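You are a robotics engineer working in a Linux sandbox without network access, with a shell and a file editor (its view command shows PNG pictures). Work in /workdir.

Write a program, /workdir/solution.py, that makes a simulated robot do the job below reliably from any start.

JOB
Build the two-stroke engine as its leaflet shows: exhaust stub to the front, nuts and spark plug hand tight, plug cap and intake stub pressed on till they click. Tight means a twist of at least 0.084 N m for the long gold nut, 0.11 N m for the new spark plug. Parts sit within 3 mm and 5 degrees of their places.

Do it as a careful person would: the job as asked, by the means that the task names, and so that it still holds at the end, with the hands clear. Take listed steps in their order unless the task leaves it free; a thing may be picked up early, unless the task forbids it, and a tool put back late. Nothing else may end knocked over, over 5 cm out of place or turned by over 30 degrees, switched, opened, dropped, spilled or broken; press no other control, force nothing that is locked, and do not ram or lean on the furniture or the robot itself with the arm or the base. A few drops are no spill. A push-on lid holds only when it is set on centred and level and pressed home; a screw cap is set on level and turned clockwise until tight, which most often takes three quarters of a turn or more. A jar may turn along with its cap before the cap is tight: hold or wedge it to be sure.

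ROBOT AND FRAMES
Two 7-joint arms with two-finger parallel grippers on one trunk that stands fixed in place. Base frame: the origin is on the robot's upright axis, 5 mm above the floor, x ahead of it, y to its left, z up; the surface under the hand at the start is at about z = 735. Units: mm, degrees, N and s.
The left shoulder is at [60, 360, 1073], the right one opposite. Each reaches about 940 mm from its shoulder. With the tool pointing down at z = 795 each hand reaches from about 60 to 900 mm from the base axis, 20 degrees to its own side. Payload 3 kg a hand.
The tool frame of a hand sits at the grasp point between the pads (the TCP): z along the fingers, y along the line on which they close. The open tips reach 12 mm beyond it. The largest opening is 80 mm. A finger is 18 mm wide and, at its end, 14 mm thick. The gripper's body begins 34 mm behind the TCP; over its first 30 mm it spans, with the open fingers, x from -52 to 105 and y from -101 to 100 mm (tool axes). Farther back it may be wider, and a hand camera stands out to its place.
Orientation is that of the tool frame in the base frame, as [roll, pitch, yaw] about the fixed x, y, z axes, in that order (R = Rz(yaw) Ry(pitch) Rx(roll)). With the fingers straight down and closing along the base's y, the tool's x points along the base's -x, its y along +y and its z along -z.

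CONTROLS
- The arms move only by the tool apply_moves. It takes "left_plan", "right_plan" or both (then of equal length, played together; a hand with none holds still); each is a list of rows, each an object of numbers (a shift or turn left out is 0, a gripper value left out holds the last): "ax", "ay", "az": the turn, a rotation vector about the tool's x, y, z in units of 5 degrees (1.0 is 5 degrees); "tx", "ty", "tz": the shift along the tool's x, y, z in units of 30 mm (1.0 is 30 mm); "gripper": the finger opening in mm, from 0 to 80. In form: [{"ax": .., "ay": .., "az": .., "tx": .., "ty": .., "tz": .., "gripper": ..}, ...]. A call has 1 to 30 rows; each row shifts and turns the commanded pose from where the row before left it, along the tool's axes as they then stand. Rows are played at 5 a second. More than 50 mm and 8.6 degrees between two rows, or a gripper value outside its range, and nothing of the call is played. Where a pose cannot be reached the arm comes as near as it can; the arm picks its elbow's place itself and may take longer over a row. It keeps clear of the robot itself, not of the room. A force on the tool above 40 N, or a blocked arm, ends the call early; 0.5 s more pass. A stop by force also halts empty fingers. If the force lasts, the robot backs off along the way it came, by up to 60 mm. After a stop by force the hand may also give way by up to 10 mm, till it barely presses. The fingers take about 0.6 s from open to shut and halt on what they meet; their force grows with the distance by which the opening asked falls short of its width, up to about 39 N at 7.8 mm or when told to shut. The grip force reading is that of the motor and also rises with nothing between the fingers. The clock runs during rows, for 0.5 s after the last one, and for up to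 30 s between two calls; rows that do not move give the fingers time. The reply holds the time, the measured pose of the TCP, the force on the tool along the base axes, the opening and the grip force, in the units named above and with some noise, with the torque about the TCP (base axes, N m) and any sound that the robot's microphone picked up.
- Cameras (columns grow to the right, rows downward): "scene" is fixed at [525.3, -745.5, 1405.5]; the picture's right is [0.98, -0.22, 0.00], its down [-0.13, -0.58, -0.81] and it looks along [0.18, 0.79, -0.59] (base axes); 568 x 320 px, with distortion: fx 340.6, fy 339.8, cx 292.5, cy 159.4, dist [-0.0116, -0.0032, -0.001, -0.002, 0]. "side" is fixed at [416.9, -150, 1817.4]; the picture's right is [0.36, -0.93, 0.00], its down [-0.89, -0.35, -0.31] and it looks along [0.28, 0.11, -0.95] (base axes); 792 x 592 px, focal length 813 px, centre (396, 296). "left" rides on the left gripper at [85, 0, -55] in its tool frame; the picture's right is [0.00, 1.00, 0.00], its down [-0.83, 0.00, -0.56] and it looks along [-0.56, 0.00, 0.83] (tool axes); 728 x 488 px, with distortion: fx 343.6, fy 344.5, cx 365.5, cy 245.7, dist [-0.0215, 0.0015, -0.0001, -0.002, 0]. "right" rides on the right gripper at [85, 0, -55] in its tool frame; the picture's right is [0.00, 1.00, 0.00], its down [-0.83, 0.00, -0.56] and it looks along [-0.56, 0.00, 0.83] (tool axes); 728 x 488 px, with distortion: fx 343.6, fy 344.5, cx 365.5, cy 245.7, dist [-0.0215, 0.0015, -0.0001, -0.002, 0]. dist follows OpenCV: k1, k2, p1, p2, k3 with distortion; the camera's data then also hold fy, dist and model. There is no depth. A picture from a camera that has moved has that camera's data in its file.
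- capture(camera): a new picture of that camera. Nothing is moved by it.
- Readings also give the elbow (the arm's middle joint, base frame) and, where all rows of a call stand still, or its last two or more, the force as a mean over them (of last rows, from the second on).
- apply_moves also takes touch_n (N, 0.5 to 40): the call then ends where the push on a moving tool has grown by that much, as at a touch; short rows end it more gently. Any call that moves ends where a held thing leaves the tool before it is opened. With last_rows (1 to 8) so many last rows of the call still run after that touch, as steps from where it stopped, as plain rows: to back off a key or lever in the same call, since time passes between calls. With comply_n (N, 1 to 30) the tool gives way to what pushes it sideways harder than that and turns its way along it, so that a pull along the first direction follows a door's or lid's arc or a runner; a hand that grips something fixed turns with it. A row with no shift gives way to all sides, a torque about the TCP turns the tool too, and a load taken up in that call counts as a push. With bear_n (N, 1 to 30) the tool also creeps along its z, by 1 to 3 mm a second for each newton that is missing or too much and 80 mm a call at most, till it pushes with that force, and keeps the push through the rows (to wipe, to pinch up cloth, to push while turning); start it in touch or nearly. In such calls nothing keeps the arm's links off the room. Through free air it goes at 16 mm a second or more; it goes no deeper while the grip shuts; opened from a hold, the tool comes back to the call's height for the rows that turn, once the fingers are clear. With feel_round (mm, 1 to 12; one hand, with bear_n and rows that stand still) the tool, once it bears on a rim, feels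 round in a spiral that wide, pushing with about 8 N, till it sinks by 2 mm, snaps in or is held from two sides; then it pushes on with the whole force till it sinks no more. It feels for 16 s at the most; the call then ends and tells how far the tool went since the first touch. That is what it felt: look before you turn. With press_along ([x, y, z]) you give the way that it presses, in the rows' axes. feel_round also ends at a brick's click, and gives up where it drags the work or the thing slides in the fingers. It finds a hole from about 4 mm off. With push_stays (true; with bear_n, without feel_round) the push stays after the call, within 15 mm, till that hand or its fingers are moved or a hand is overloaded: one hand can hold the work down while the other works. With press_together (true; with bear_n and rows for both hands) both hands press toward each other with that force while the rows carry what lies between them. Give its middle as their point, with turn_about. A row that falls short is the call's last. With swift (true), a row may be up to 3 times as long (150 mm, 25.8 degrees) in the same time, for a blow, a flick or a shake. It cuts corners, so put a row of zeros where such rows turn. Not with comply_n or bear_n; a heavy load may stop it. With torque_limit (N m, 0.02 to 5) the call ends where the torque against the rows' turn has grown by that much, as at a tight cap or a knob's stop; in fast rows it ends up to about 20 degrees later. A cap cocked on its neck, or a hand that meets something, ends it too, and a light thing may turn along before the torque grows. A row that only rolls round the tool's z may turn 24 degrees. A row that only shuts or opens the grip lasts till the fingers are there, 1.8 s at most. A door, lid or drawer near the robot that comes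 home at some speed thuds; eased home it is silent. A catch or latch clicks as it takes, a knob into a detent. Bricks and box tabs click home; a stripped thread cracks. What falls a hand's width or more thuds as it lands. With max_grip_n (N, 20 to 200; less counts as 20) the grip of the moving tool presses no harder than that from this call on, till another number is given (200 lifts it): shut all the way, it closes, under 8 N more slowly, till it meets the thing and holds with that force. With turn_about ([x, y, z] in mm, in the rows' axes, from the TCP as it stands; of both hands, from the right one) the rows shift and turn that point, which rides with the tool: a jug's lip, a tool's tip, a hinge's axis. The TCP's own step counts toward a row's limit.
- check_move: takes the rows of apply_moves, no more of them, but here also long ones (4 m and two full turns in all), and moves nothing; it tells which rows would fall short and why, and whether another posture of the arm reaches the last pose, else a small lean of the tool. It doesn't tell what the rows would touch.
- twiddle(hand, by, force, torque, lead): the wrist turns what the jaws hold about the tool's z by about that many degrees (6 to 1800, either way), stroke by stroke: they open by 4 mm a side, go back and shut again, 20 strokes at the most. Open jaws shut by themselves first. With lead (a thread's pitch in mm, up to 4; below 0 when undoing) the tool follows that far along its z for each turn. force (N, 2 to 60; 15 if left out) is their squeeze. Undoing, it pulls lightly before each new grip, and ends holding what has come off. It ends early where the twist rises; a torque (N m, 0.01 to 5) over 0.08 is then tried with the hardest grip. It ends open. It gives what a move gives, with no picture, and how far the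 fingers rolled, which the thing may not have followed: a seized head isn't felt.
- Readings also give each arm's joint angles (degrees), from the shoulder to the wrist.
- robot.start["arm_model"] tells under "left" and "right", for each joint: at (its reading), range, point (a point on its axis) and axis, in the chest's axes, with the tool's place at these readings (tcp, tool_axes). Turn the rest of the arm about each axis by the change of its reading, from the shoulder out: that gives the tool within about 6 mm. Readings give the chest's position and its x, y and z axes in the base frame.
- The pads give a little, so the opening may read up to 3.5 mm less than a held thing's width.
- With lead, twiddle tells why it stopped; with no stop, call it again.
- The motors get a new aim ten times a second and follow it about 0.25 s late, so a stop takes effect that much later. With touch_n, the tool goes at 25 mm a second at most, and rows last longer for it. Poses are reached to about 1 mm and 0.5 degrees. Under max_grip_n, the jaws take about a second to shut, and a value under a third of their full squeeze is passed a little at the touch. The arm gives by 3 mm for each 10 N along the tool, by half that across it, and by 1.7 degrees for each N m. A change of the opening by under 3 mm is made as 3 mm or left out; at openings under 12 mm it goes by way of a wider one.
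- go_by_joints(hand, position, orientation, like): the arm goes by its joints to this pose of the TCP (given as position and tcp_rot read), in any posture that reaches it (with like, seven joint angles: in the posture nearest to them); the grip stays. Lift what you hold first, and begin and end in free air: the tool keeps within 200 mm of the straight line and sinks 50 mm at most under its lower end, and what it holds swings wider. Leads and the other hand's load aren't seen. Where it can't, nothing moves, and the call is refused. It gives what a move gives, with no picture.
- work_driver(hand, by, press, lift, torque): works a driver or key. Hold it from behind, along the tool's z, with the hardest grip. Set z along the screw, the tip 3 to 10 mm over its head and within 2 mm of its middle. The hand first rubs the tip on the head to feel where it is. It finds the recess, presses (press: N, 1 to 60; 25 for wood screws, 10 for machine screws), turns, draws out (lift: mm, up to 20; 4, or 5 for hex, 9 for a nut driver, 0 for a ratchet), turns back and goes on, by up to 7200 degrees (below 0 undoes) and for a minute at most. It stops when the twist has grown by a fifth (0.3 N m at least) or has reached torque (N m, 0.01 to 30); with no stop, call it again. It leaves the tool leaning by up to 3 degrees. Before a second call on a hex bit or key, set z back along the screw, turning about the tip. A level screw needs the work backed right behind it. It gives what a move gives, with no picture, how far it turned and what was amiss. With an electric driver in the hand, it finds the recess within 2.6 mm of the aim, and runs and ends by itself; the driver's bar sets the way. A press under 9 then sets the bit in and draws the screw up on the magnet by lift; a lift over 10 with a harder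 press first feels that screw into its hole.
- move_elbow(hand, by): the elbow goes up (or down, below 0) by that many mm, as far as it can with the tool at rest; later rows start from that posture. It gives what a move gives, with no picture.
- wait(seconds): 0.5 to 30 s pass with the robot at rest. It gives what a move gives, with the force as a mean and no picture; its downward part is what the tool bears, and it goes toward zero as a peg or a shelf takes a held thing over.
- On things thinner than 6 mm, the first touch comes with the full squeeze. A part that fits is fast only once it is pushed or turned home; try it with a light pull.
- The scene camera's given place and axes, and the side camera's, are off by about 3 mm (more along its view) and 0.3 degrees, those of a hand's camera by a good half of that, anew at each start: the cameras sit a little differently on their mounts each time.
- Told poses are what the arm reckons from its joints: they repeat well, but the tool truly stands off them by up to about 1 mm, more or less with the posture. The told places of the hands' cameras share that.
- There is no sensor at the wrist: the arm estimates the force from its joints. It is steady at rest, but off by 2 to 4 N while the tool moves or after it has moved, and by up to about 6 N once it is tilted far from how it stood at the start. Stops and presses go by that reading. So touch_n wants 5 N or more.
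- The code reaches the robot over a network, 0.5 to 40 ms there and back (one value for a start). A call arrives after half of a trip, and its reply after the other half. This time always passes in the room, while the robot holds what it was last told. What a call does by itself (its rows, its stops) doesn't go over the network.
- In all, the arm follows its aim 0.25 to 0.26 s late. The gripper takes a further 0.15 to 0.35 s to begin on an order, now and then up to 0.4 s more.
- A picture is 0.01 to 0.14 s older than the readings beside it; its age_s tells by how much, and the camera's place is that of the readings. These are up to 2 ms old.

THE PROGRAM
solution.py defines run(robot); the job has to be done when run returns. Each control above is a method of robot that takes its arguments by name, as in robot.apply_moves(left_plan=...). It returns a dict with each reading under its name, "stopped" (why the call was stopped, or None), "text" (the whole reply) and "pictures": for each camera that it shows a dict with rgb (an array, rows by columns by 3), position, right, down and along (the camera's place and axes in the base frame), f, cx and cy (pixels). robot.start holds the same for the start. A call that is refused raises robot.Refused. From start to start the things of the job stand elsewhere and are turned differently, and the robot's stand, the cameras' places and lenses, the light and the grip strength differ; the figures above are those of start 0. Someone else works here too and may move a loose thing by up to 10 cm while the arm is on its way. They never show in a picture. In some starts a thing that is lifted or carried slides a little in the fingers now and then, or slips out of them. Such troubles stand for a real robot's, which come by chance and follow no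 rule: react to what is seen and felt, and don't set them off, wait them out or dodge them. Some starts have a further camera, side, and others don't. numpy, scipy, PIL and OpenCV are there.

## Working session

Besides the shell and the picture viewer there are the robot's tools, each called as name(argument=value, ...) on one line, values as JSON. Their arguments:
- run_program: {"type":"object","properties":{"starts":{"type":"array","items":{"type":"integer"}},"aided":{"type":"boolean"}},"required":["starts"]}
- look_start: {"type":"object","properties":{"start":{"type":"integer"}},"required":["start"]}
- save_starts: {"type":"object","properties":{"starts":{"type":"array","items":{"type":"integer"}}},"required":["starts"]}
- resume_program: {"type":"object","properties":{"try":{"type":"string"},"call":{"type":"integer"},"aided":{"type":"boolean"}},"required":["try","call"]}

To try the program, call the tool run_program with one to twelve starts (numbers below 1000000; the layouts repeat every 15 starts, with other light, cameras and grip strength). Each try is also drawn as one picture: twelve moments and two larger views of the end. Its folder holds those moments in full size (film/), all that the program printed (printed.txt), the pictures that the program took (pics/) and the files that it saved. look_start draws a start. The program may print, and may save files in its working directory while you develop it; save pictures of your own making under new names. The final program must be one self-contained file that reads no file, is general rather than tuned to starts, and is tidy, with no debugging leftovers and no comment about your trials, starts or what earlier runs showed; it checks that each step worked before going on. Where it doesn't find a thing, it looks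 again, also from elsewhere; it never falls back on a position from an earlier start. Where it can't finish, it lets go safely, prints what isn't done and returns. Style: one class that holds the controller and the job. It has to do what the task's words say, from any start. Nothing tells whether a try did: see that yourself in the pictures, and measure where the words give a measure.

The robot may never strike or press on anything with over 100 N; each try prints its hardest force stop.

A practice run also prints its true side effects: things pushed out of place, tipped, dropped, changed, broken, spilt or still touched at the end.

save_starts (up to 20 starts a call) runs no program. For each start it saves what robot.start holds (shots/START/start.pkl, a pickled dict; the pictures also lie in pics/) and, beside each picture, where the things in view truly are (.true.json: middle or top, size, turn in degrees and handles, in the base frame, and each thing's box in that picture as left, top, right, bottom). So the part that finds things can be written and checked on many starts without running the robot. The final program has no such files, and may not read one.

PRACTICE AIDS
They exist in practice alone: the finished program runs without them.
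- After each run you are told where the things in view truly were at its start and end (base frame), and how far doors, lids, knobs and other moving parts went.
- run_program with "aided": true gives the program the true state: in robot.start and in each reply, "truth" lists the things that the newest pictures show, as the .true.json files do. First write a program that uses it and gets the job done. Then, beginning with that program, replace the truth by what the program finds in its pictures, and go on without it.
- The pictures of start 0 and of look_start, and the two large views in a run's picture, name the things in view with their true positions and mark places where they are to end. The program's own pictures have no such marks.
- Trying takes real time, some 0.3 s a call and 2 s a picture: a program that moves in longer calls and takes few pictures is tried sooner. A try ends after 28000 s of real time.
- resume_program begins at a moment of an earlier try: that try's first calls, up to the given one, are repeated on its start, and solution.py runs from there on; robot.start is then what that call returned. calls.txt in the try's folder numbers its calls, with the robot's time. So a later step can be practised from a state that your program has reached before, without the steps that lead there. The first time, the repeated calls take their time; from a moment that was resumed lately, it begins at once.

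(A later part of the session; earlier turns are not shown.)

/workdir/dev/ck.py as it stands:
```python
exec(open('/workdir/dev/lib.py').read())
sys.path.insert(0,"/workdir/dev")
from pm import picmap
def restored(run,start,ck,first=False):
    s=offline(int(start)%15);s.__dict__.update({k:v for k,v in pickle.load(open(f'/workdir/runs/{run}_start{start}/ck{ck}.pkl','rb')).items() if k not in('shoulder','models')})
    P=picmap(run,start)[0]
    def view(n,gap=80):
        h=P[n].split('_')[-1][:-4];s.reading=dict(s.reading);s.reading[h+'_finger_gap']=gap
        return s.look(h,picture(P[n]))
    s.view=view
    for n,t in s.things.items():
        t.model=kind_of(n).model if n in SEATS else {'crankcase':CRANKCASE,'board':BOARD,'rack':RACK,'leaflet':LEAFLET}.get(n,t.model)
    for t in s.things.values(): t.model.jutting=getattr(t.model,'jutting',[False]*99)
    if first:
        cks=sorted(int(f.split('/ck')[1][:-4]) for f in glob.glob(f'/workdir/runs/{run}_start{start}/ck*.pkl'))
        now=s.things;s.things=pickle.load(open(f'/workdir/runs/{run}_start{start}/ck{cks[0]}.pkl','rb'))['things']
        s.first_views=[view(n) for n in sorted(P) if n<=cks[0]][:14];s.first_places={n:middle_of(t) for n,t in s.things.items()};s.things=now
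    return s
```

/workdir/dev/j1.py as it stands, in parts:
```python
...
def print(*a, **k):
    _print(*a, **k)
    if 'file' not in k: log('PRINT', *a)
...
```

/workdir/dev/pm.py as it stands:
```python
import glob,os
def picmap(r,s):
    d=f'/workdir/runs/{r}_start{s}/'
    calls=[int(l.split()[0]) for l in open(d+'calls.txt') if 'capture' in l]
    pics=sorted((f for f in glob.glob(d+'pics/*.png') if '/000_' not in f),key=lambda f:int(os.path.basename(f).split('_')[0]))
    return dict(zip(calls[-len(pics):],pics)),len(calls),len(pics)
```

```bash
cd /workdir && grep -v "joints" runs/039_start225/log.txt | cut -c1-200 | head -50; cat runs/039_start225/printed.txt | head; ls runs/039_start225 runs/039_start225/pics | head -80; cat dev/devmix.py
```

```text
 spot #54 barrel [514.37 147.52 747.12] yaw 9.78 tilt 0.02 score 0.84 n 4646
 spot #54 head [654.06 211.77 746.75] yaw 77.46 tilt 0.02 score 0.92 n 2624
 spot #54 reed [804.26  36.89 746.74] yaw 120.17 tilt 0.01 score 0.89 n 821
 spot #54 dowel 1 [763.39 -50.21 746.71] yaw 0.00 tilt 0.00 score 0.72 n 393
Traceback (most recent call last):
  File "solution.py", line 2110, in run
    s.read_start(); s.survey(); s.clear_the_engine()
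                    ~~~~~~~~^^
  File "solution.py", line 2063, in new
    t0 = time.process_time(); r = old(s, *a, **k); s.dt = time.process_time() - t0
                                  ~~~^^^^^^^^^^^^
  File "solution.py", line 1452, in survey
    if (thing := self.spot(name, views, case.frame[:2, 3] - (0, 50), (350, 520))).score > SURE:
                 ~~~~~~~~~^^^^^^^^^^^^^^^^^^^^^^^^^^^^^^^^^^^^^^^^^^^^^^^^^^^^^^
  File "solution.py", line 2063, in new
    t0 = time.process_time(); r = old(s, *a, **k); s.dt = time.process_time() - t0
                                  ~~~^^^^^^^^^^^^
  File "solution.py", line 1395, in spot
    for again in self.likeliest(name, self.fits_round(name, thing, closer), closer, middle[:2], [reach] * 2, 1):
                 ~~~~~~~~~~~~~~^^^^^^^^^^^^^^^^^^^^^^^^^^^^^^^^^^^^^^^^^^^^^^^^^^^^^^^^^^^^^^^^^^^^^^^^^^^^^^^^
  File "solution.py", line 1379, in likeliest
    fits += self.odd_fits(name, views, oddness, centre, half, 2 * count - 1)
  File "solution.py", line 1342, in odd_fits
    for place in grid[peaks][np.argsort(-ground[peaks])[:count]]:
                 ~~~~^^^^^^^
IndexError: boolean index did not match indexed array along axis 0; size of axis is 24 but size of corresponding boolean axis is 4

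PRINT FAILED IndexError('boolean index did not match indexed array along axis 0; size of axis is 24 but size of corresponding boolean axis is 4')
PRINT fitted 0
FAILED IndexError('boolean index did not match indexed array along axis 0; size of axis is 24 but size of corresponding boolean axis is 4')
fitted 0
runs/039_start225:
calls.txt
film
film.png
log.txt
pics
printed.txt
solution.py

runs/039_start225/pics:
000_left.json
000_left.png
000_right.json
000_right.png
000_scene.json
000_scene.png
000_side.json
000_side.png
006_left.json
006_left.png
010_left.json
010_left.png
014_left.json
014_left.png
017_left.json
017_left.png
021_left.json
021_left.png
024_left.json
024_left.png
028_left.json
028_left.png
035_right.json
035_right.png
039_right.json
039_right.png
042_right.json
042_right.png
046_right.json
046_right.png
052_right.json
052_right.png
055_right.json
055_right.png
059_right.json
059_right.png
063_right.json
063_right.png
067_right.json
067_right.png
076_left.json
076_left.png
083_left.json
083_left.png
088_left.json
088_left.png
095_left.json
095_left.png
100_left.json
100_left.png
104_left.json
104_left.png

import pickle, time, json, os, traceback
np.set_printoptions(precision=2, suppress=True, linewidth=200)
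_LOG = open('log.txt', 'w', buffering=1)
def log(*a): print(*a, file=_LOG)
def tilt_of(frame):
    return np.degrees(np.arccos(np.clip(frame[2, 2], -1, 1)))


def fs(f): return f'{f[:3,3]} r{rotvec(f)}'
def show(t): return f'{t.frame[:3,3]} yaw {yaw_of(t.frame):.2f} tilt {tilt_of(t.frame):.2f} score {t.score:.2f} n {t.seen}'
class Dev(EngineBuilder):
    ncall = 0; truth = (); verbose = True
    def call(self, control, **a):
        r = super().call(control, **a); self.ncall += 1
        if r.get('truth'): self.truth = r['truth']
        if control == 'capture': self.pic = r['text'].strip(); return r
        h = a.get('hand') or ('left' if 'left_plan' in a else 'right')
        ex = [t[:330] for t in r['text'].split('\n') if not t.startswith(('left_', 'right_', 'clock', 'chest', 'right joints', 'left joints', 'stops so far', 'hardest press'))]
        opt = {k: v for k, v in a.items() if not k.endswith('_plan') and k not in ('hand', 'position', 'orientation', 'like')}
        if control == 'go_by_joints': log(f'  #{self.ncall} joints {h}', np.round(a['like']), np.round(np.array(r[h + '_joint angles']) - a['like']))
        if ex or (self.verbose and opt and list(opt)!=['touch_n']):
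            log(f'  #{self.ncall} {control} {h} {opt} p{r.get(h+"_position")} F{r.get(h+"_force")} gap {r.get(h+"_finger_gap")}/{r.get(h+"_finger_force")}', ' | '.join(ex).replace("the force on the tool changed by as much as was asked; the commanded pose now lies on the row's line, as far along as the tool got", 'TOUCH'))
        return r
    def tr(self, word):
        return [(t['centre'], t['yaw'], t['tilt']) for t in self.truth if word in t['name']]
    def save(self, tag):
        log(f'CHECKPOINT {tag} call {self.ncall} clock {self.reading["clock"]}')
        pickle.dump({k: v for k, v in self.__dict__.items() if k not in ('robot', 'reading', 'first_views')}, open(f'ck{self.ncall}.pkl', 'wb'))
    def restore(self, path):
        self.__dict__.update(pickle.load(open(path, 'rb')))
        for n, t in self.things.items(): t.model = kind_of(n).model if n in SEATS else CRANKCASE if n == 'crankcase' else FIXTURES[n][0]
```

```bash
cd /workdir && grep -v "joints" runs/039_start221/log.txt | cut -c1-200 | head -150
```

```text
 spot #56 barrel [ 515.15 -195.56  744.92] yaw -41.73 tilt 0.06 score 0.93 n 5707
 spot #56 head [795.2   -7.25 744.65] yaw 93.29 tilt 0.00 score 0.93 n 2630
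 spot #56 reed [ 772.72 -462.67  744.81] yaw 90.19 tilt 0.00 score 0.90 n 835
 spot #56 dowel 1 [ 826.88 -193.15  744.66] yaw 0.00 tilt 0.00 score 0.79 n 422
 spot #56 dowel 2 [ 711.56 -134.75  752.48] yaw -0.00 tilt 0.00 score 0.89 n 393
CHECKPOINT survey call 56 clock 80.4
CHECKPOINT dowel 1 call 56 clock 80.4
Mon Jan  4 18:45:59 2027
PLAN dowel 1 right c20 det1 tilt 16 grip 16 w10.5 yaw 141 turn -93 span 717 open 37 CRAMPED swivel 19 22s
 at [ 827.18 -193.28  744.3 ] yaw -40.88 tilt 0.00 score 0.93 n 420 turn err 0.1
  #70 apply_moves right {'max_grip_n': 200} p[819.6, -198.6, 763.1] F[0.5, -0.7, 1.6] gap 9.5/24.9 
 hold #73 [  7.79  -0.07 -17.64] r[  0.29 -16.2   -0.01] 0.89/54 LOOSE 9.5
 hold #79 [  7.79  -0.18 -17.64] r[  0.29 -16.2   -0.01] 0.75/53 firm 9.5
 hold #82 [  7.79  -0.19 -17.64] r[  0.29 -16.2   -0.01] 0.82/53 firm 9.5
 line_up ('[-120. -135.    0.] r[  0.    -0.   133.93]', 'drop 0.0')
 lower True 8.0 [ 1.47  0.02 -0.86] r[ 0.   -0.3   0.04]
PLAN dowel 1 right c0 det0 tilt 0 grip 0 w10.5 yaw -135 turn -33 span 538 open 20 0s
 at [578.96 -27.33 744.3 ] yaw 45.00 tilt 0.00 score 0.90 n 312 
  #97 apply_moves right {'max_grip_n': 200} p[579.7, -27.1, 760.5] F[-0.6, -0.1, 1.9] gap 10.0/25.1 
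 hold #100 [ -0.47  -0.21 -16.28] r[-0.    0.21 -0.  ] 0.81/57 firm 10.0
 hold #104 [ -0.46  -0.18 -16.27] r[0.   0.21 0.  ] 0.73/55 firm 10.0
 hold #108 [ -0.46  -0.15 -16.26] r[0.   0.21 0.  ] 0.81/55 firm 10.0
 line_up ('[27.7  28.63 87.24] r[  0.    -0.01 119.99]', 'drop 60.3')
 lower True 101.0 [ 0.53 -0.3  60.05] r[ 0.    0.01 -0.26]
 guide #114 h 1.2 [28.18 27.77 88.74] r[-0.11  0.22  0.  ] 0.78/70
 at [ 700.77 -211.25  832.14] yaw -73.93 tilt 0.00 score 0.78 n 70 turn err 1.1
  #123 apply_moves right {'max_grip_n': 200} p[702.6, -215.4, 854.3] F[-0.5, -0.2, 1.5] gap 9.7/24.8 
  #125 apply_moves right {'bear_n': 12, 'press_along': [-0.8853936257544159, -0.0008113020080653954, 0.46484133772987657]} p[702.7, -215.5, 853.6] F[-4.9, -1.2, 12.7] gap 9.7/24.6 
 worked []
CHECKPOINT dowel 2 call 128 clock 206.3
Mon Jan  4 18:49:16 2027
PLAN dowel 2 left c25 det1 tilt 52 grip 52 w10.5 yaw -105 turn 113 span 689 open 65 CRAMPED swivel -17 25s
PLAN dowel 2 left c24 det1 tilt 52 grip 52 w10.5 yaw -105 turn 118 span 690 open 55 CRAMPED swivel -32 26s
 at [ 711.81 -134.19  751.09] yaw 75.32 tilt 0.00 score 0.83 n 232 turn err 4.0
  #147 apply_moves left {'max_grip_n': 200} p[692.4, -117.5, 767.0] F[-2.7, 3.7, 3.3] gap 0.0/18.7 
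 LOSE #150 dowel 2 [ 711.81 -134.19  751.09] []
PRINT The dowel: the fingers did not close on it.
CHECKPOINT search call 150 clock 273.7
 spot #190 dowel 2 [ 636.8  -287.    752.16] yaw -29.97 tilt 0.15 score 0.50 n 105
 spot #279 dowel 2 [ 352.41 -773.14  750.03] yaw -95.16 tilt 90.00 score 0.59 n 203
 TRUE []
PLAN dowel 2 right c11 det0 tilt 45 grip 45 w10.5 yaw 88 turn -62 span 574 open 20 1s
  #289 apply_moves right {'touch_n': 7} p[352.3, -771.9, 772.8] F[-0.3, 1.1, 1.2] gap 20.5/0.1 stopped in row 4 (right hand): TOUCH
PRINT The dowel: the hand could not get at it.
PLAN dowel 2 right c14 det0 tilt 28 grip 62 w10.5 yaw -95 turn 115 span 513 open 20 1s
  #297 apply_moves right {'touch_n': 7} p[352.9, -772.6, 775.4] F[0.3, 0.7, 0.8] gap 20.5/0.0 stopped in row 4 (right hand): TOUCH
 LOSE #297 dowel 2 [ 355.08 -759.53  749.94] []
PRINT The dowel: the hand could not get at it.
CHECKPOINT search call 297 clock 667.5
 spot #338 dowel 2 [ 352.11 -758.22  753.44] yaw -3.40 tilt 86.97 score 0.73 n 206
 TRUE []
PLAN dowel 2 right c11 det0 tilt 49 grip 45 w10.5 yaw -85 turn -14 span 424 open 20 1s
PRINT The dowel: it was not quite where it had been seen.
PLAN dowel 2 right c13 det0 tilt 44 grip 45 w10.5 yaw -105 turn -23 span 427 open 20 1s
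  #353 apply_moves right {'touch_n': 7} p[351.5, -758.4, 770.6] F[1.5, 0.5, 0.7] gap 20.8/0.1 stopped in row 5 (right hand): TOUCH
PRINT The dowel: the hand could not get at it.
PLAN dowel 2 right c16 det0 tilt 46 grip 45 w10.5 yaw 86 turn -62 span 574 open 20 54s
PLAN dowel 2 right c15 det2 tilt 1 grip 90 w15 yaw 177 turn 6 span 427 open 25 52s
PRINT The dowel: it was not quite where it had been seen.
PLAN dowel 2 right c16 det2 tilt 4 grip 90 w15 yaw 177 turn -3 span 430 open 25 50s
 at [ 353.32 -773.75  752.26] yaw 26.81 tilt 92.73 score 0.57 n 265 turn err 11.8
  #370 apply_moves right {'max_grip_n': 200} p[355.1, -765.8, 759.9] F[1.3, -0.4, 2.1] gap 15.4/25.3 
 hold #373 [  0.05  -7.55 -17.04] r[-67.68 -71.67 -71.58] 0.67/60 LOOSE 15.4
 hold #378 [  0.05  -7.52 -17.04] r[-67.68 -71.67 -71.58] 0.54/60 firm 15.4
 hold #382 [  0.04  -7.64 -17.04] r[-67.69 -71.66 -71.58] 0.57/62 firm 15.4
 line_up ('[-152.26 -122.15    5.3 ] r[ 45.91 -81.26  45.9 ]', 'drop 0.0')
 lower True 8.0 [-2.85 -0.08  0.36] r[ 0.27 -0.1  -0.  ]
PLAN dowel 2 right c12 det0 tilt 45 grip 45 w10.5 yaw -45 turn -1 span 587 open 20 1s
  #394 apply_moves right {'touch_n': 7} p[588.6, 10.0, 775.7] F[0.4, -0.4, 2.8] gap 20.5/0.1 stopped in row 5 (right hand): TOUCH
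PRINT The dowel: the hand could not get at it.
PLAN dowel 2 left c13 det0 tilt 28 grip 62 w10.5 yaw 130 turn 34 span 669 open 20 1s
  #405 apply_moves left {'touch_n': 7} p[596.7, -2.4, 771.1] F[-2.2, -1.1, 0.4] gap 20.2/0.2 stopped in row 5 (left hand): TOUCH
 LOSE #405 dowel 2 [588.29   7.81 751.88] []
PRINT The dowel: the hand could not get at it.
CHECKPOINT search call 405 clock 939.2
 spot #446 dowel 2 [587.68  -5.99 750.08] yaw 91.59 tilt 89.98 score 0.77 n 192
 TRUE []
PLAN dowel 2 left c10 det0 tilt 45 grip 45 w10.5 yaw -138 turn 85 span 636 open 20 1s
 at [587.94  -5.07 749.94] yaw 80.89 tilt 89.97 score 0.50 n 287 turn err 0.5
  #455 apply_moves left {'max_grip_n': 200} p[598.2, 4.5, 759.7] F[0.6, -0.9, -0.1] gap 15.4/25.1 
 LOSE #458 dowel 2 [587.94  -5.07 749.94] []
PRINT The dowel: the fingers did not close on it.
Traceback (most recent call last):
  File "solution.py", line 2111, in run
    for n in ONLY or list(SEATS)[:UPTO]: s.install(n)
                                         ~~~~~~~~~^^^
  File "solution.py", line 2090, in _install
    return EngineBuilder.install(s, n)
           ~~~~~~~~~~~~~~~~~~~~~^^^^^^
  File "solution.py", line 1996, in install
    self.persist(self.place, name)
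    ~~~~~~~~~~~~^^^^^^^^^^^^^^^^^^
  File "solution.py", line 1989, in persist
    return step(name)
  File "solution.py", line 1922, in place
    if not any(self.bring(name, seat) for _ in range(5)):
           ~~~^^^^^^^^^^^^^^^^^^^^^^^^^^^^^^^^^^^^^^^^^^
  File "solution.py", line 1922, in <genexpr>
    if not any(self.bring(name, seat) for _ in range(5)):
               ~~~~~~~~~~^^^^^^^^^^^^
  File "solution.py", line 1903, in bring
    self.take(name, way)
    ~~~~~~~~~^^^^^^^^^^^
  File "solution.py", line 1698, in take
    self.lose(name, thing.frame[:3, 3], "the fingers did not close on it")
    ~~~~~~~~~^^^^^^^^^^^^^^^^^^^^^^^^^^^^^^^^^^^^^^^^^^^^^^^^^^^^^^^^^^^^^
  File "solution.py", line 2093, in _lose
    log(f' LOSE #{s.ncall}', n, a[0], s.tr(kind_of(n).label.split()[-1])); EngineBuilder.lose(s, n, *a)
                                                                           ~~~~~~~~~~~~~~~~~~^^^^^^^^^^
  File "solution.py", line 1631, in lose
    raise Setback(reason)
<run_path>.Setback: the fingers did not close on it

PRINT FAILED Setback('the fingers did not close on it')
PRINT fitted 1
```

```bash
cd /workdir && cat dev/f0.py; sed -n 125,160p runs/039_start221/calls.txt | cut -c1-200; ls runs/039_start221/pics | grep png | tr '\n' ' ' | cut -c1-1500
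```

```text
exec(open('/workdir/dev/ck.py').read())
def falls(*runs):
    F=[]
    for run in runs:
      for d in sorted(glob.glob(f'/workdir/runs/{run}_start*')):
        st=d.split('start')[1];P=sorted(picmap(run,st)[0])
        for l in open(d+'/log.txt'):
            if m:=re.match(r'CHECKPOINT search (.*) call (\d+)',l):
                ck=int(m[2]);f=Record(run=run,st=st,name=m[1],ck=ck,far=[c for c in P if c>ck][:3],close=[],true=None,id=f'{m[1].split()[0]} {run[1:]}:{st}:{ck}',found=None);F.append(f)
            if m:=re.match(r'FALLEN .* true (.*) found (\[.*?\]|None)',l):
                T=eval(m[1]);f.true=T[0] if T else None;f.found=None if m[2]=='None' else np.array(m[2][1:-1].split(),float)
            if m:=re.match(r'CLOSE #(\d+)',l): f.close=[c for c in P if f.far[-1]<c<=int(m[1])][-2:]
    return F
def around(v,p,r,size=150,text='',things=()):
    c=project(v,np.array(p,float));k=size/2/(r*v.focal[0]/carry(inverse(v.told),p)[2])
    M=np.array([[-k,0,size/2+k*c[0]],[0,-k,size/2+k*c[1]]]);im=cv2.warpAffine(v.rgb[...,::-1].copy(),M,(size,size),flags=cv2.INTER_CUBIC);im=(255*(im/255.)**.75).astype(np.uint8)
    for t in things:
        if m:=find_edges(v,t,2):
            for q,o in zip(m.pixels,np.abs(edge_terms(m,.8)[0])<.8): cv2.circle(im,tuple(np.round((M@[*q,1])*8).astype(int)),5,(0,255,0) if o else (255,0,255),-1,cv2.LINE_AA,3)
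    cv2.putText(im,text,(2,11),0,.38,(0,255,255),1);return im
125 201.9 s apply_moves
126 203.5 s apply_moves
127 204.2 s apply_moves
128 206.3 s apply_moves
129 237.1 s apply_moves
130 240.2 s apply_moves
131 241.4 s apply_moves
132 247.2 s apply_moves
133 250.1 s apply_moves
134 250.1 s capture
135 251.1 s apply_moves
136 252.0 s apply_moves
137 252.9 s apply_moves
138 253.0 s capture
139 259.5 s apply_moves
140 261.7 s apply_moves
141 262.6 s apply_moves
142 262.6 s capture
143 266.6 s apply_moves
144 267.5 s apply_moves
145 268.5 s apply_moves
146 268.5 s capture
147 270.1 s apply_moves
148 270.8 s apply_moves
149 273.0 s apply_moves
150 273.7 s apply_moves
151 275.9 s apply_moves
152 280.4 s apply_moves
153 281.5 s apply_moves
154 281.6 s capture
155 286.0 s apply_moves
156 287.2 s apply_moves
157 287.2 s capture
158 291.1 s apply_moves
159 292.9 s apply_moves
160 293.0 s capture
000_left.png 000_right.png 000_scene.png 000_side.png 006_left.png 010_left.png 013_left.png 017_left.png 023_left.png 026_left.png 030_left.png 039_right.png 042_right.png 046_right.png 050_right.png 053_right.png 057_right.png 061_right.png 065_right.png 069_right.png 077_right.png 080_right.png 082_right.png 085_right.png 089_right.png 096_right.png 099_right.png 111_right.png 113_right.png 115_right.png 120_right.png 125_right.png 129_right.png 136_right.png 139_right.png 143_right.png 145_right.png 160_left.png 164_left.png 168_left.png 173_left.png 182_left.png 185_left.png 188_left.png 198_right.png 206_right.png 211_right.png 214_right.png 218_right.png 222_right.png 231_left.png 234_left.png 240_left.png 243_left.png 246_left.png 249_left.png 252_left.png 257_right.png 261_right.png 264_right.png 267_right.png 270_right.png 273_right.png 276_right.png 280_right.png 284_right.png 288_right.png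 293_right.png 300_right.png 304_right.png 313_left.png 317_left.png 324_right.png 327_right.png 332_right.png 335_right.png 340_right.png 344_right.png 347_right.png 350_right.png 354_right.png 359_right.png 363_right.png 367_right.png 371_right.png 376_right.png 380_right.png 384_right.png 387_right.png 391_right.png 394_right.png 400_right.png 404_right.png 409_right.png 411_right.png 413_right.png 417_right.png 422_right.png 426_right.png 434_right.png 437_right.png 446_left.png 449_left.png 454_left.png 457_left.png 460_left.png 464_left.png 468_left.png 472_left.png 476_lef
```

```bash
cd /workdir && cat src/60_plan.py
```

```text
    # ---- planning

    def crowding(self, terrain, hand, tools, gaps):
        """How far tool poses have to rise to be clear, and a cost for how close they then still are."""
        lifts = np.maximum(0.0, self.lift_needed(terrain, hand, tools, gaps))
        near = self.overlaps(terrain, hand, raised(tools, lifts), gaps[-1:], ROOMY)
        return lifts, np.clip(near[:2].max(0), 0, 8) / 5 + 5 * (near[2] > -4)

    def best_taking(self, terrain, hand, part, frame, grip):
        """The easiest way to get a grip on a part at a frame: its cost, the part's like frame, and the tool in it."""
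        likes = frame @ part.likes
        cost = self.strain(hand, raised(likes @ grip.taking, [[0], [50]])).max(0)
        likes, cost = likes[np.isfinite(cost)], cost[np.isfinite(cost)]
        if not len(likes):
            return Record(cost=np.inf)
        tools = likes @ grip.taking
        lifts, crowded = self.crowding(terrain, hand, tools, [grip.width, grip.opening])
        bite = bite_of(carry(inverse(grip.frame), grip.zone) - lifts[:, None, None] * tools[:, None, 2, :3])
        cost = np.where(bite < 0.4, np.inf, cost + crowded + 5 * np.maximum(0, 1 - bite) + self.dislike(part, tools))
        best = cost.argmin()
        return Record(cost=cost[best], hand=hand, grip=grip, like=likes[best], cramped=crowded[best] >= 5,
                      low=bool(part.face and lifts[best] > 0), swivel=0.0, toll=0,
                      tool=inverse(likes[best]) @ raised(tools[best], lifts[best]))

    def dislike(self, part, tools):
        """A cost for tool poses that are much like those that have failed, or that lean to pick up a flat gasket."""
        cost = sum(6 * (norm((tools - failed) * [25, 25, 25, 1], axis=(1, 2)) < 15) for failed in self.shunned)
        leaning = np.minimum(angle_between(tools[:, :3, 2], -UP), 14) * (tools[:, 2, 3] < self.bench + 16)
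        return cost + leaning * (part.grips is GASKET_GRIPS)

    def best_setting(self, terrain, hand, goal, hold, width):
        """The easiest of a goal's frames for a part with the tool at `hold` in it, and how far it has to fall."""
        cost = self.strain(hand, raised(goal.frames @ hold, [[0], [goal.depth + 20]])).max(0)
        frames, cost = goal.frames[np.isfinite(cost)], cost[np.isfinite(cost)]
        if not len(frames):
            return Record(cost=np.inf)
        drops, crowded = self.crowding(terrain, hand, raised(frames @ hold, goal.least_drop), [width, width + 8])
        drops += goal.least_drop
        cost = np.where(drops > goal.drop, np.inf, cost + crowded + 2 * drops / (goal.drop + 4))
        best = cost.argmin()
        return Record(cost=cost[best], frame=frames[best], drop=drops[best], mouth=max(goal.depth, drops[best]))

    def plan(self, name, frame, goal=None, terrain=None, grips=None):
        """The hand and grip that bring a part from a frame to a goal most easily, or None."""
        part, best = kind_of(name), Record(cost=np.inf)
        terrain = terrain or self.terrain(but=name)
        for grip, hand in product(sorted(grips or part.grips, key=cost_of), HANDS):
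            if grip.cost >= best.cost:
                break
            if grip.risk and goal and goal.base:
                continue
            way = self.best_taking(terrain, hand, part, frame, grip)
            way.cost += grip.cost
            if goal and way.cost < best.cost:
                way.cost += self.best_setting(terrain, hand, goal, grip.frame, grip.width).cost
            best = min(best, way, key=cost_of)
        return best if np.isfinite(best.cost) else None

    def rate_variations(self, terrain, clearance, hand, part, frame, grip, trials, thinning=1):
        """Costs of variations (pitch, roll, yaw, offset, swivel) of a grip, mostly by the room that they leave."""
        tools, aside, swivels = np.tile(np.eye(4), (len(trials), 1, 1)), trials[:, 4], trials[:, 6]
        tools[:, :3, :3] = Rotation.from_euler("ZXY", trials[:, 2::-1] * [-1, 1, 1], degrees=True).as_matrix()
        tools = frame @ grip.spot @ DOWN @ tools @ shifted(inverse(PAD_SPOT), -trials[:, 3:6])
        arm, arriving = self.posture(hand, tools, swivels), self.posture(hand, tools)
        cost, faults = self.effort(hand, arm, UTMOST)
        across = grip.spot[:3, 1] * grip.width / 2 * (grip.play < 45)
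        zones = carry(frame, grip.zone + across), carry(frame, grip.zone - across)
        bite = np.min([bite_of((zone - tools[:, None, :3, 3]) @ tools[:, :3, :3]) for zone in zones], 0)
        cost += 2 * norm(trials[:, [1, 3, 4, 6]] / [10, 5, 9, 40], axis=1) ** 2 + 20 * np.maximum(0, 1 - bite) ** 2
        finger = fingers_at(2).skin
        finger = finger[finger[:, 1] > 0][::thinning] - (0, 1, 0)
        digs = [depth_in(terrain(TIGHT), shifted(tools, side * gap / 2 * tools[:, :3, 1]), finger * [1, side, 1]) + 0.7
                for side in (1, -1) for gap in (grip.width, np.minimum(80, grip.opening + 2 * abs(aside[:, None])))]
        room = np.min([clearance(link, points[::thinning]) - depth for link, points, depth in (
            (tools, PALM, PALM_DEPTH), (tools, FLANGES[hand], ARM_DEPTH),
            (arm.wrist, WRIST, ARM_DEPTH), (arm.forearm, FOREARM, ARM_DEPTH))], 0)
        faults += np.maximum(0, [np.abs(arm.turn + wrap(arriving.turn - arm.turn)) - UTMOST.turn, 5 * (bite < 0.3),
                                 np.abs(aside * tools[:, 2, 1]) - 2.5, np.max(digs, 0), 2 - room]).sum(0)
        cost = cost / 2 + np.interp(room, (2, 4, 6, 8, 11, 15), (20, 13, 8, 4, 1.5, 0))
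        return np.where(faults > 0, NO_WAY + faults + cost / 10, cost) + self.dislike(part, tools)

    def bred_ways(self, part, likes, holds, terrain):
        """Ways to a part that vary some grips to suit a tight place, bred from very many hand poses."""
        clearance = clearance_round(terrain(0), likes[0][:3, 3])
        for hand, like, grip in product(HANDS, likes, holds):
            limits = [18 if part.model is BARREL else 60 if like[2, 2] > 0.9 else 180,
                      25 if part.model.radius < 35 else 8, grip.play,
                      6, 33 if part.model.radius < 15 and grip.play > 45 else 2, 5, 80]
            if grip.risk == BLIND:
                limits = [70, 25, grip.play, 8, 41 - grip.opening / 2, 7, 85]
            rate = partial(self.rate_variations, terrain, clearance, hand, part, like, grip)
            cost, (pitch, roll, yaw, *offset, swivel) = best_bred(rate, np.array(limits), self.chance)
            opening = min(80, grip.opening + 2 * abs(offset[1]))
            like, spot = (like @ pose(yaw=yaw), grip.spot) if grip.play > 45 else (like, grip.spot @ pose(yaw=yaw))
            varied = grip_at(grip.width, grip.zone, spot, opening, 0.0, pitch, roll, offset, grip.risk)
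            if cost + 5 < NO_WAY:
                yield Record(cost=cost + 5 + grip.cost, hand=hand, grip=varied, like=like, cramped=True,
                             low=bool(part.face and like[2, 2] > 0.9), swivel=swivel, toll=0, tool=varied.taking)

    def cramped_ways(self, name, frame, terrain):
        """Ways to a part that the usual grips hardly get at."""
        part = kind_of(name)
        likes = frame @ part.half_turns
        likes = likes[likes[:, 2, 2] > likes[:, 2, 2].max() - 1]
        return list(self.bred_ways(part, likes, [grip for grip in part.grips if grip.plain], terrain))

    def last_resort(self, name):
        """A way to catch hold of a part anyhow, or None."""
        part, frame = kind_of(name), self.things[name].frame
        ways = self.bred_ways(part, [frame], blind_grips(part.model, frame), self.terrain(but=name))
        return min(ways, key=cost_of, default=None)

    def next_way(self, name, seat, terrain):
        """The easiest way for a part to its seat, or else to a place on the bench that helps; or None."""
        frame, best, cramped = self.things[name].frame, Record(cost=np.inf), None
        unavoidable = seat and min(grip.cost + self.best_setting(terrain, hand, seat, grip.frame, grip.width).cost
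                                   for grip in kind_of(name).grips if grip.cost < 4 for hand in HANDS)
        for detour, goal in enumerate([seat] + self.way_stations(name)):
            toll = DETOUR * (detour + 2 * (detour >= self.stages.get(name, np.inf)))
            if not goal or best.cost < toll + 3:
                continue
            ways = [way for way in [self.plan(name, frame, goal, terrain)] if way]
            if detour and min([best.cost - toll] + [way.cost for way in ways]) > 8:
                cramped = self.cramped_ways(name, frame, terrain) if cramped is None else cramped
                ways += [Record(**vars(way)) for way in cramped
                         if self.best_setting(terrain, way.hand, goal, way.grip.frame, way.grip.width).cost < np.inf]
            for way in ways:
                way.cost, way.detour, way.toll = way.cost + (toll or -min(unavoidable, 20)), detour, toll
            best = min([best] + ways, key=cost_of)
        return best if np.isfinite(best.cost) else None

    def in_the_way(self, name):
        """The loose parts that keep the hands from a part."""
        loose = [other for other in SEATS if other in self.things and other not in self.fitted and other != name]
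        way = self.next_way(name, None, terrain_of(self.all_but([name, *loose]), self.bench))
        return [other for other in loose if way and self.lift_needed(
            terrain_of([self.things[other]], 0), way.hand, way.like @ way.tool, [way.grip.opening]) > 0]

    def seat_of(self, name):
        """The goal for a part on the engine. A gasket is let go before the palm gets between the studs."""
        part = kind_of(name)
        seat, depth = self.things[part.base].frame @ pose(*SEATS[name], part.seat), part.mouth - part.seat
        return Record(frames=seat @ part.seat_turns, depth=depth, drop=part.drop, base=part.base,
                      least_drop=max(0.0, depth - 36) if part.face else 0.0)

    def way_stations(self, name):
        """Goals on the bench, the best first: upright, ready to be stood up, lying, tipped out, and anyhow."""
        part = kind_of(name)
        fallen = np.array([turn @ rests[0] @ half for rests in part.rests[1:] for turn in turns(45)
                           for half in part.half_turns]).reshape(-1, 4, 4)
        lying = fallen[fallen[:, 2, 2] > -0.9]
        ready = lying[lying[:, 0, 2] < -0.6]
        if part.model is BARREL:        # on an edge of its foot, from where it tips upright by itself
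            ready = grounded(BARREL, np.vstack(turns(45)[:, None] @ twist(turn=(0, 42, 0)) @ turns(90)))
        choices = (turns(30), 4), (ready, 4), (lying, 4), (lying, 28), (fallen, 4)
        return [self.free_spots(name, frames, drop) for frames, drop in choices if len(frames)]

    def free_spots(self, name, rests, drop):
        """A goal on the bench in front of the crankcase, well away from other things."""
        room = cv2.distanceTransform(np.uint8(self.terrain(but=name)(0) < self.bench + 1), cv2.DIST_L2, 3)
        spots = carry(self.things["crankcase"].frame, list(product(range(-160, 281, 20), (-135, -160, -185), [0])))
        space = np.minimum(height_at(room, spots), kind_of(name).model.radius + 70)
        spots = spots[space > space.max() - 8]
        frames = shifted(rests, spots[::1 + len(spots) // 6, None]).reshape(-1, 4, 4)
        return Record(frames=frames, depth=0.0, drop=drop, base=None, least_drop=0.0)
```

```bash
cd /workdir && export OMP_NUM_THREADS=1 && cat dev/ck.py && cat > /tmp/a.py <<'E'
exec(open('/workdir/dev/f0.py').read())
P=picmap('039','221')[0]
print(sorted(P)[:80])
ims=[]
for c in sorted(P):
    if 128<c<=190:
        im=cv2.imread(P[c]) if isinstance(P[c],str) else None
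        print(c,P[c])
E
python /tmp/a.py
```

```text
exec(open('/workdir/dev/lib.py').read())
sys.path.insert(0,"/workdir/dev")
from pm import picmap
def restored(run,start,ck,first=False):
    s=offline(int(start)%15);s.__dict__.update({k:v for k,v in pickle.load(open(f'/workdir/runs/{run}_start{start}/ck{ck}.pkl','rb')).items() if k not in('shoulder','models')})
    P=picmap(run,start)[0]
    def view(n,gap=80):
        h=P[n].split('_')[-1][:-4];s.reading=dict(s.reading);s.reading[h+'_finger_gap']=gap
        return s.look(h,picture(P[n]))
    s.view=view
    for n,t in s.things.items():
        t.model=kind_of(n).model if n in SEATS else {'crankcase':CRANKCASE,'board':BOARD,'rack':RACK,'leaflet':LEAFLET}.get(n,t.model)
    for t in s.things.values(): t.model.jutting=getattr(t.model,'jutting',[False]*99)
    if first:
        cks=sorted(int(f.split('/ck')[1][:-4]) for f in glob.glob(f'/workdir/runs/{run}_start{start}/ck*.pkl'))
        now=s.things;s.things=pickle.load(open(f'/workdir/runs/{run}_start{start}/ck{cks[0]}.pkl','rb'))['things']
        s.first_views=[view(n) for n in sorted(P) if n<=cks[0]][:14];s.first_places={n:middle_of(t) for n,t in s.things.items()};s.things=now
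    return s
[5, 8, 11, 14, 19, 22, 25, 32, 35, 38, 41, 44, 47, 50, 53, 56, 62, 65, 67, 69, 73, 79, 82, 92, 94, 96, 100, 104, 108, 114, 117, 120, 122, 134, 138, 142, 146, 154, 157, 160, 169, 176, 180, 183, 186, 190, 198, 201, 206, 209, 212, 215, 218, 223, 226, 229, 232, 235, 238, 241, 244, 248, 252, 256, 263, 267, 275, 279, 285, 288, 293, 296, 301, 304, 307, 310, 314, 318, 322, 326]
134 /workdir/runs/039_start221/pics/160_left.png
138 /workdir/runs/039_start221/pics/164_left.png
142 /workdir/runs/039_start221/pics/168_left.png
146 /workdir/runs/039_start221/pics/173_left.png
154 /workdir/runs/039_start221/pics/182_left.png
157 /workdir/runs/039_start221/pics/185_left.png
160 /workdir/runs/039_start221/pics/188_left.png
169 /workdir/runs/039_start221/pics/198_right.png
176 /workdir/runs/039_start221/pics/206_right.png
180 /workdir/runs/039_start221/pics/211_right.png
183 /workdir/runs/039_start221/pics/214_right.png
186 /workdir/runs/039_start221/pics/218_right.png
190 /workdir/runs/039_start221/pics/222_right.png
```

```bash
cd /workdir && export OMP_NUM_THREADS=1 && cat > /tmp/a.py <<'E'
import cv2,numpy as np
d='/workdir/runs/039_start221/pics/'
ims=[cv2.imread(d+n+'.png') for n in ('160_left','164_left','168_left','173_left','182_left','185_left')]
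ims=[(255*(i/255.)**.75).astype(np.uint8) for i in ims]
cv2.imwrite('/workdir/view/a.png',np.vstack([np.hstack(ims[i:i+2]) for i in (0,2,4)]))
E
python /tmp/a.py
```

```text
(no output)
```

View /workdir/view/a.png

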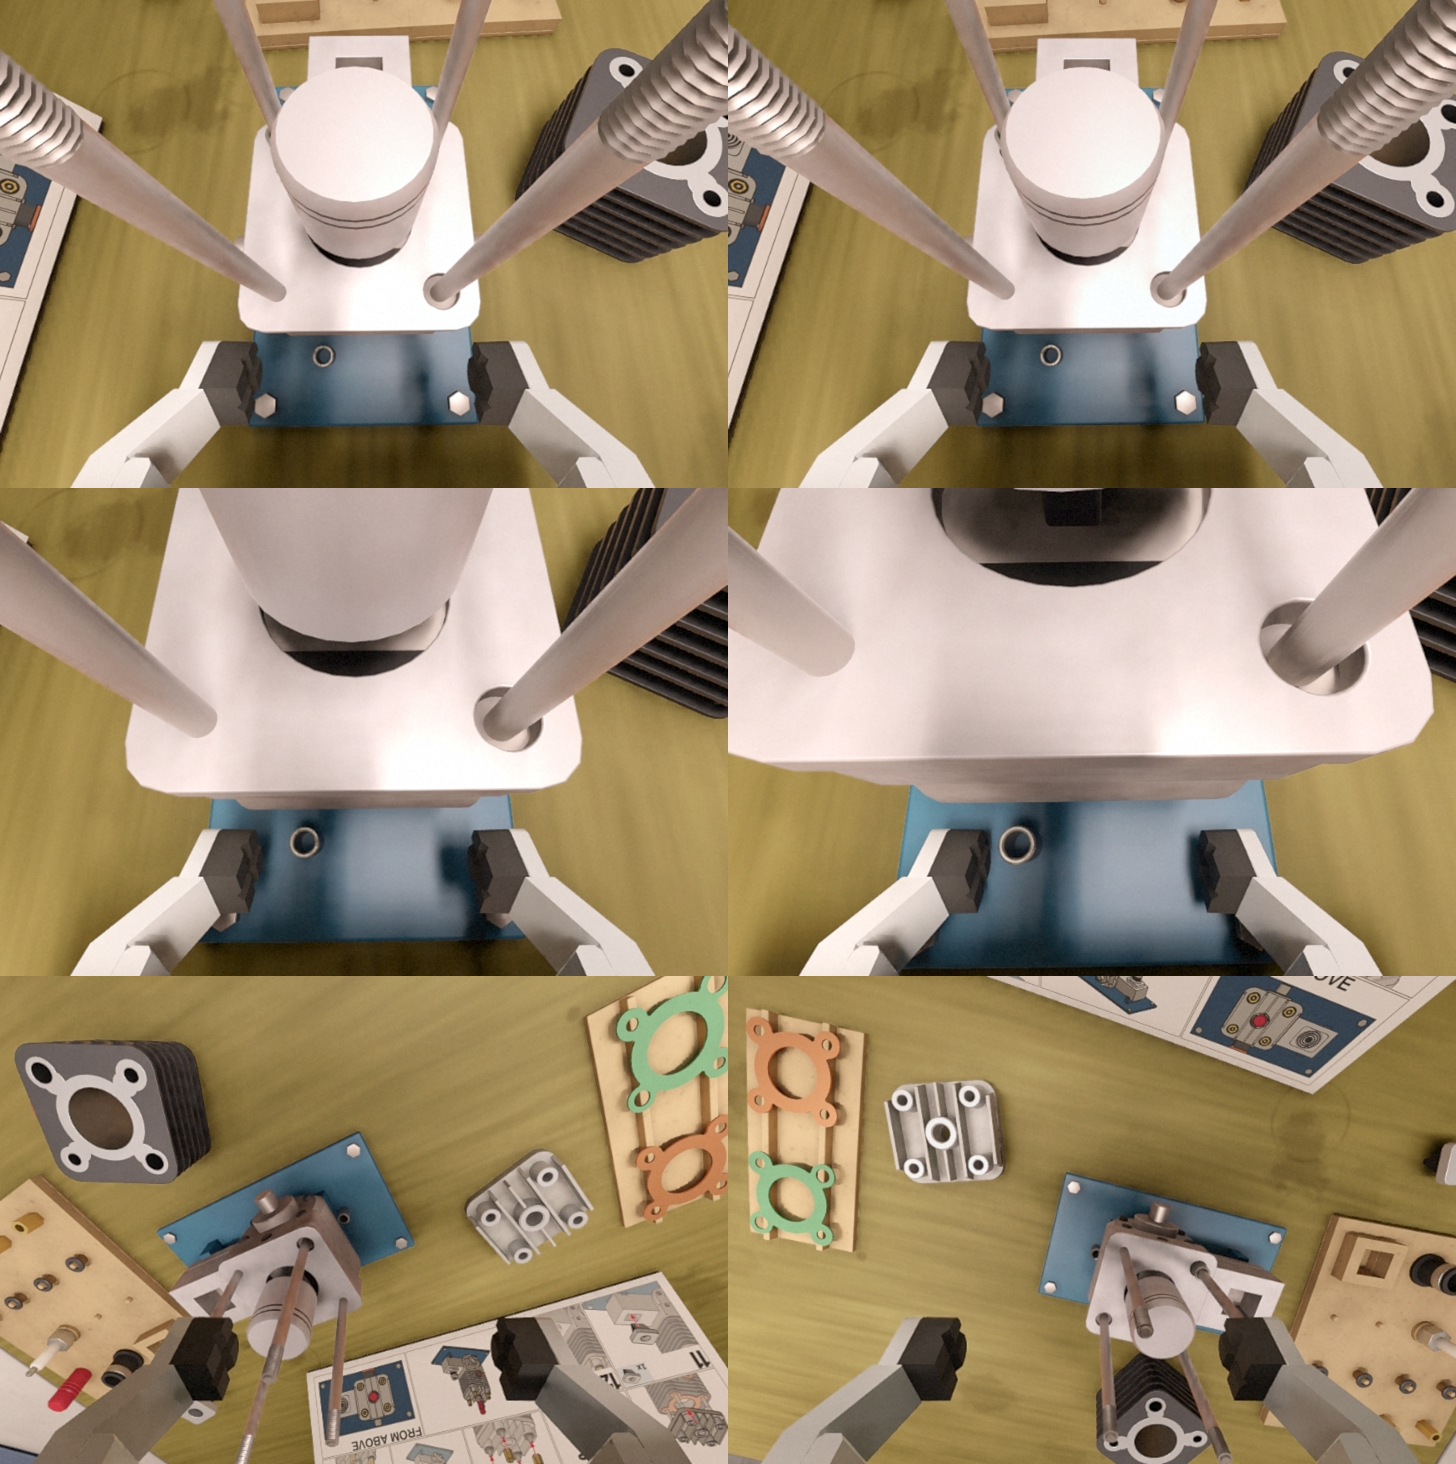

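```bash
cd /workdir && for d in runs/*_start*; do st=${d##*start}; if [ $((st % 15)) -eq 11 ] && [ -f $d/log.txt ]; then echo "== $d"; grep -n "dowel 2\|PRINT" $d/log.txt | grep -v spot | head -12 | cut -c1-170; fi; done
```

```text
== runs/013_start11
== runs/017_start11
7:PRINT The dowel: it was no longer at its place.
12:PRINT The dowel: no hand can get at it.
15:PRINT The dowel: no hand can get at it.
18:PRINT The dowel: no hand can get at it.
21:PRINT The dowel: no hand can get at it.
24:PRINT The dowel: no hand can get at it.
27:PRINT The dowel: no hand can get at it.
50:PRINT FAILED Setback('no hand can get at it')
51:PRINT fitted 0
== runs/028_start11
26:PRINT The dowel: it slipped out of the fingers.
45:CHECKPOINT dowel 2 call 160 clock 263.6
47:PLAN dowel 2 right c20 det1 tilt 16 grip 15 w10.5 yaw 141 turn -93 span 717 open 38 CRAMPED swivel 20 6s
57:PLAN dowel 2 right c0 det0 tilt 0 grip 0 w10.5 yaw -135 turn -33 span 538 open 20 0s
132:PRINT The washer: it slipped out of the fingers.
179:PRINT The washer: it had to be put aside.
295:PRINT The spark plug: it slipped out of the fingers.
321:PRINT The plug cap: it slipped out of the fingers.
365:PRINT fitted 18
== runs/030_start11
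96:PRINT The intake stub: the fingers did not close on it.
104:PRINT The intake stub: the fingers did not close on it.
112:PRINT The intake stub: the fingers did not close on it.
120:PRINT The intake stub: the fingers did not close on it.
136:PRINT The washer: the fingers did not close on it.
145:PRINT The washer: the fingers did not close on it.
== runs/031_start11
38:CHECKPOINT dowel 2 call 137 clock 234.6
40:PLAN dowel 2 right c20 det1 tilt 13 grip 13 w10.5 yaw 142 turn -94 span 717 open 40 CRAMPED swivel 20 5s
51:PLAN dowel 2 right c0 det0 tilt 0 grip 0 w10.5 yaw -135 turn -33 span 538 open 20 0s
170:PRINT The long gold nut: it slipped out of the fingers.
255:PRINT The spark plug: it slipped out of the fingers.
325:PRINT fitted 18
== runs/032_start101
12:PRINT The dowel: it was no longer at its place.
31:CHECKPOINT dowel 2 call 107 clock 234.4
33:PLAN dowel 2 left c24 det1 tilt 52 grip 52 w10.5 yaw -105 turn 107 span 700 open 57 CRAMPED swivel 35 33s
34:PLAN dowel 2 left c26 det1 tilt 52 grip 52 w10.5 yaw -105 turn 134 span 690 open 61 CRAMPED swivel -61 36s
39:PRINT The dowel: it was not quite where it had been seen.
40:PLAN dowel 2 right c32 det1 tilt 29 grip 29 w10.5 yaw -104 turn 3 span 709 open 80 CRAMPED swivel -9 26s
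41:PLAN dowel 2 right c33 det1 tilt 31 grip 31 w10.5 yaw -103 turn 0 span 715 open 80 CRAMPED swivel 1 24s
56:PLAN dowel 2 right c0 det0 tilt 0 grip 0 w10.5 yaw -135 turn -31 span 526 open 20 0s
302:PRINT fitted 18
== runs/034_start206
47:CHECKPOINT dowel 2 call 157 clock 298.9
49:PLAN dowel 2 right c20 det1 tilt 18 grip 17 w10.5 yaw 142 turn -85 span 717 open 36 CRAMPED swivel -3 17s
56: LOSE #177 dowel 2 [575.7 -29.9 780.3] []
57:PRINT The dowel: it slipped out of the fingers.
61:PLAN dowel 2 right c0 det0 tilt 0 grip 0 w10.5 yaw -143 turn -41 span 537 open 20 0s
93:PRINT The cylinder barrel: it was no longer at its place.
291:PRINT The reed valve: it slipped out of the fingers.
300:PRINT The reed valve: no hand can get at it.
303:PRINT The reed valve: no hand can get at it.
306:PRINT The reed valve: no hand can get at it.
309:PRINT The reed valve: no hand can get at it.
312:PRINT The reed valve: no hand can get at it.
== runs/038_start206
22:PRINT The reed valve: the hand could not get at it.
39:PRINT The reed valve: the hand could not get at it.
43:PRINT The reed valve: no hand can get at it.
47:PRINT The reed valve: no hand can get at it.
51:PRINT The reed valve: no hand can get at it.
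55:PRINT The reed valve: no hand can get at it.
59:PRINT The reed valve: no hand can get at it.
63:PRINT The reed valve: no hand can get at it.
67:PRINT The reed valve: no hand can get at it.
90:PRINT FAILED Setback('no hand can get at it')
96:PRINT fitted 16
== runs/039_start221
39:CHECKPOINT dowel 2 call 128 clock 206.3
41:PLAN dowel 2 left c25 det1 tilt 52 grip 52 w10.5 yaw -105 turn 113 span 689 open 65 CRAMPED swivel -17 25s
42:PLAN dowel 2 left c24 det1 tilt 52 grip 52 w10.5 yaw -105 turn 118 span 690 open 55 CRAMPED swivel -32 26s
45: LOSE #150 dowel 2 [ 711.81 -134.19  751.09] []
46:PRINT The dowel: the fingers did not close on it.
68:PLAN dowel 2 right c11 det0 tilt 45 grip 45 w10.5 yaw 88 turn -62 span 574 open 20 1s
70:PRINT The dowel: the hand could not get at it.
71:PLAN dowel 2 right c14 det0 tilt 28 grip 62 w10.5 yaw -95 turn 115 span 513 open 20 1s
73: LOSE #297 dowel 2 [ 355.08 -759.53  749.94] []
74:PRINT The dowel: the hand could not get at it.
78:PLAN dowel 2 right c11 det0 tilt 49 grip 45 w10.5 yaw -85 turn -14 span 424 open 20 1s
79:PRINT The dowel: it was not quite where it had been seen.
```

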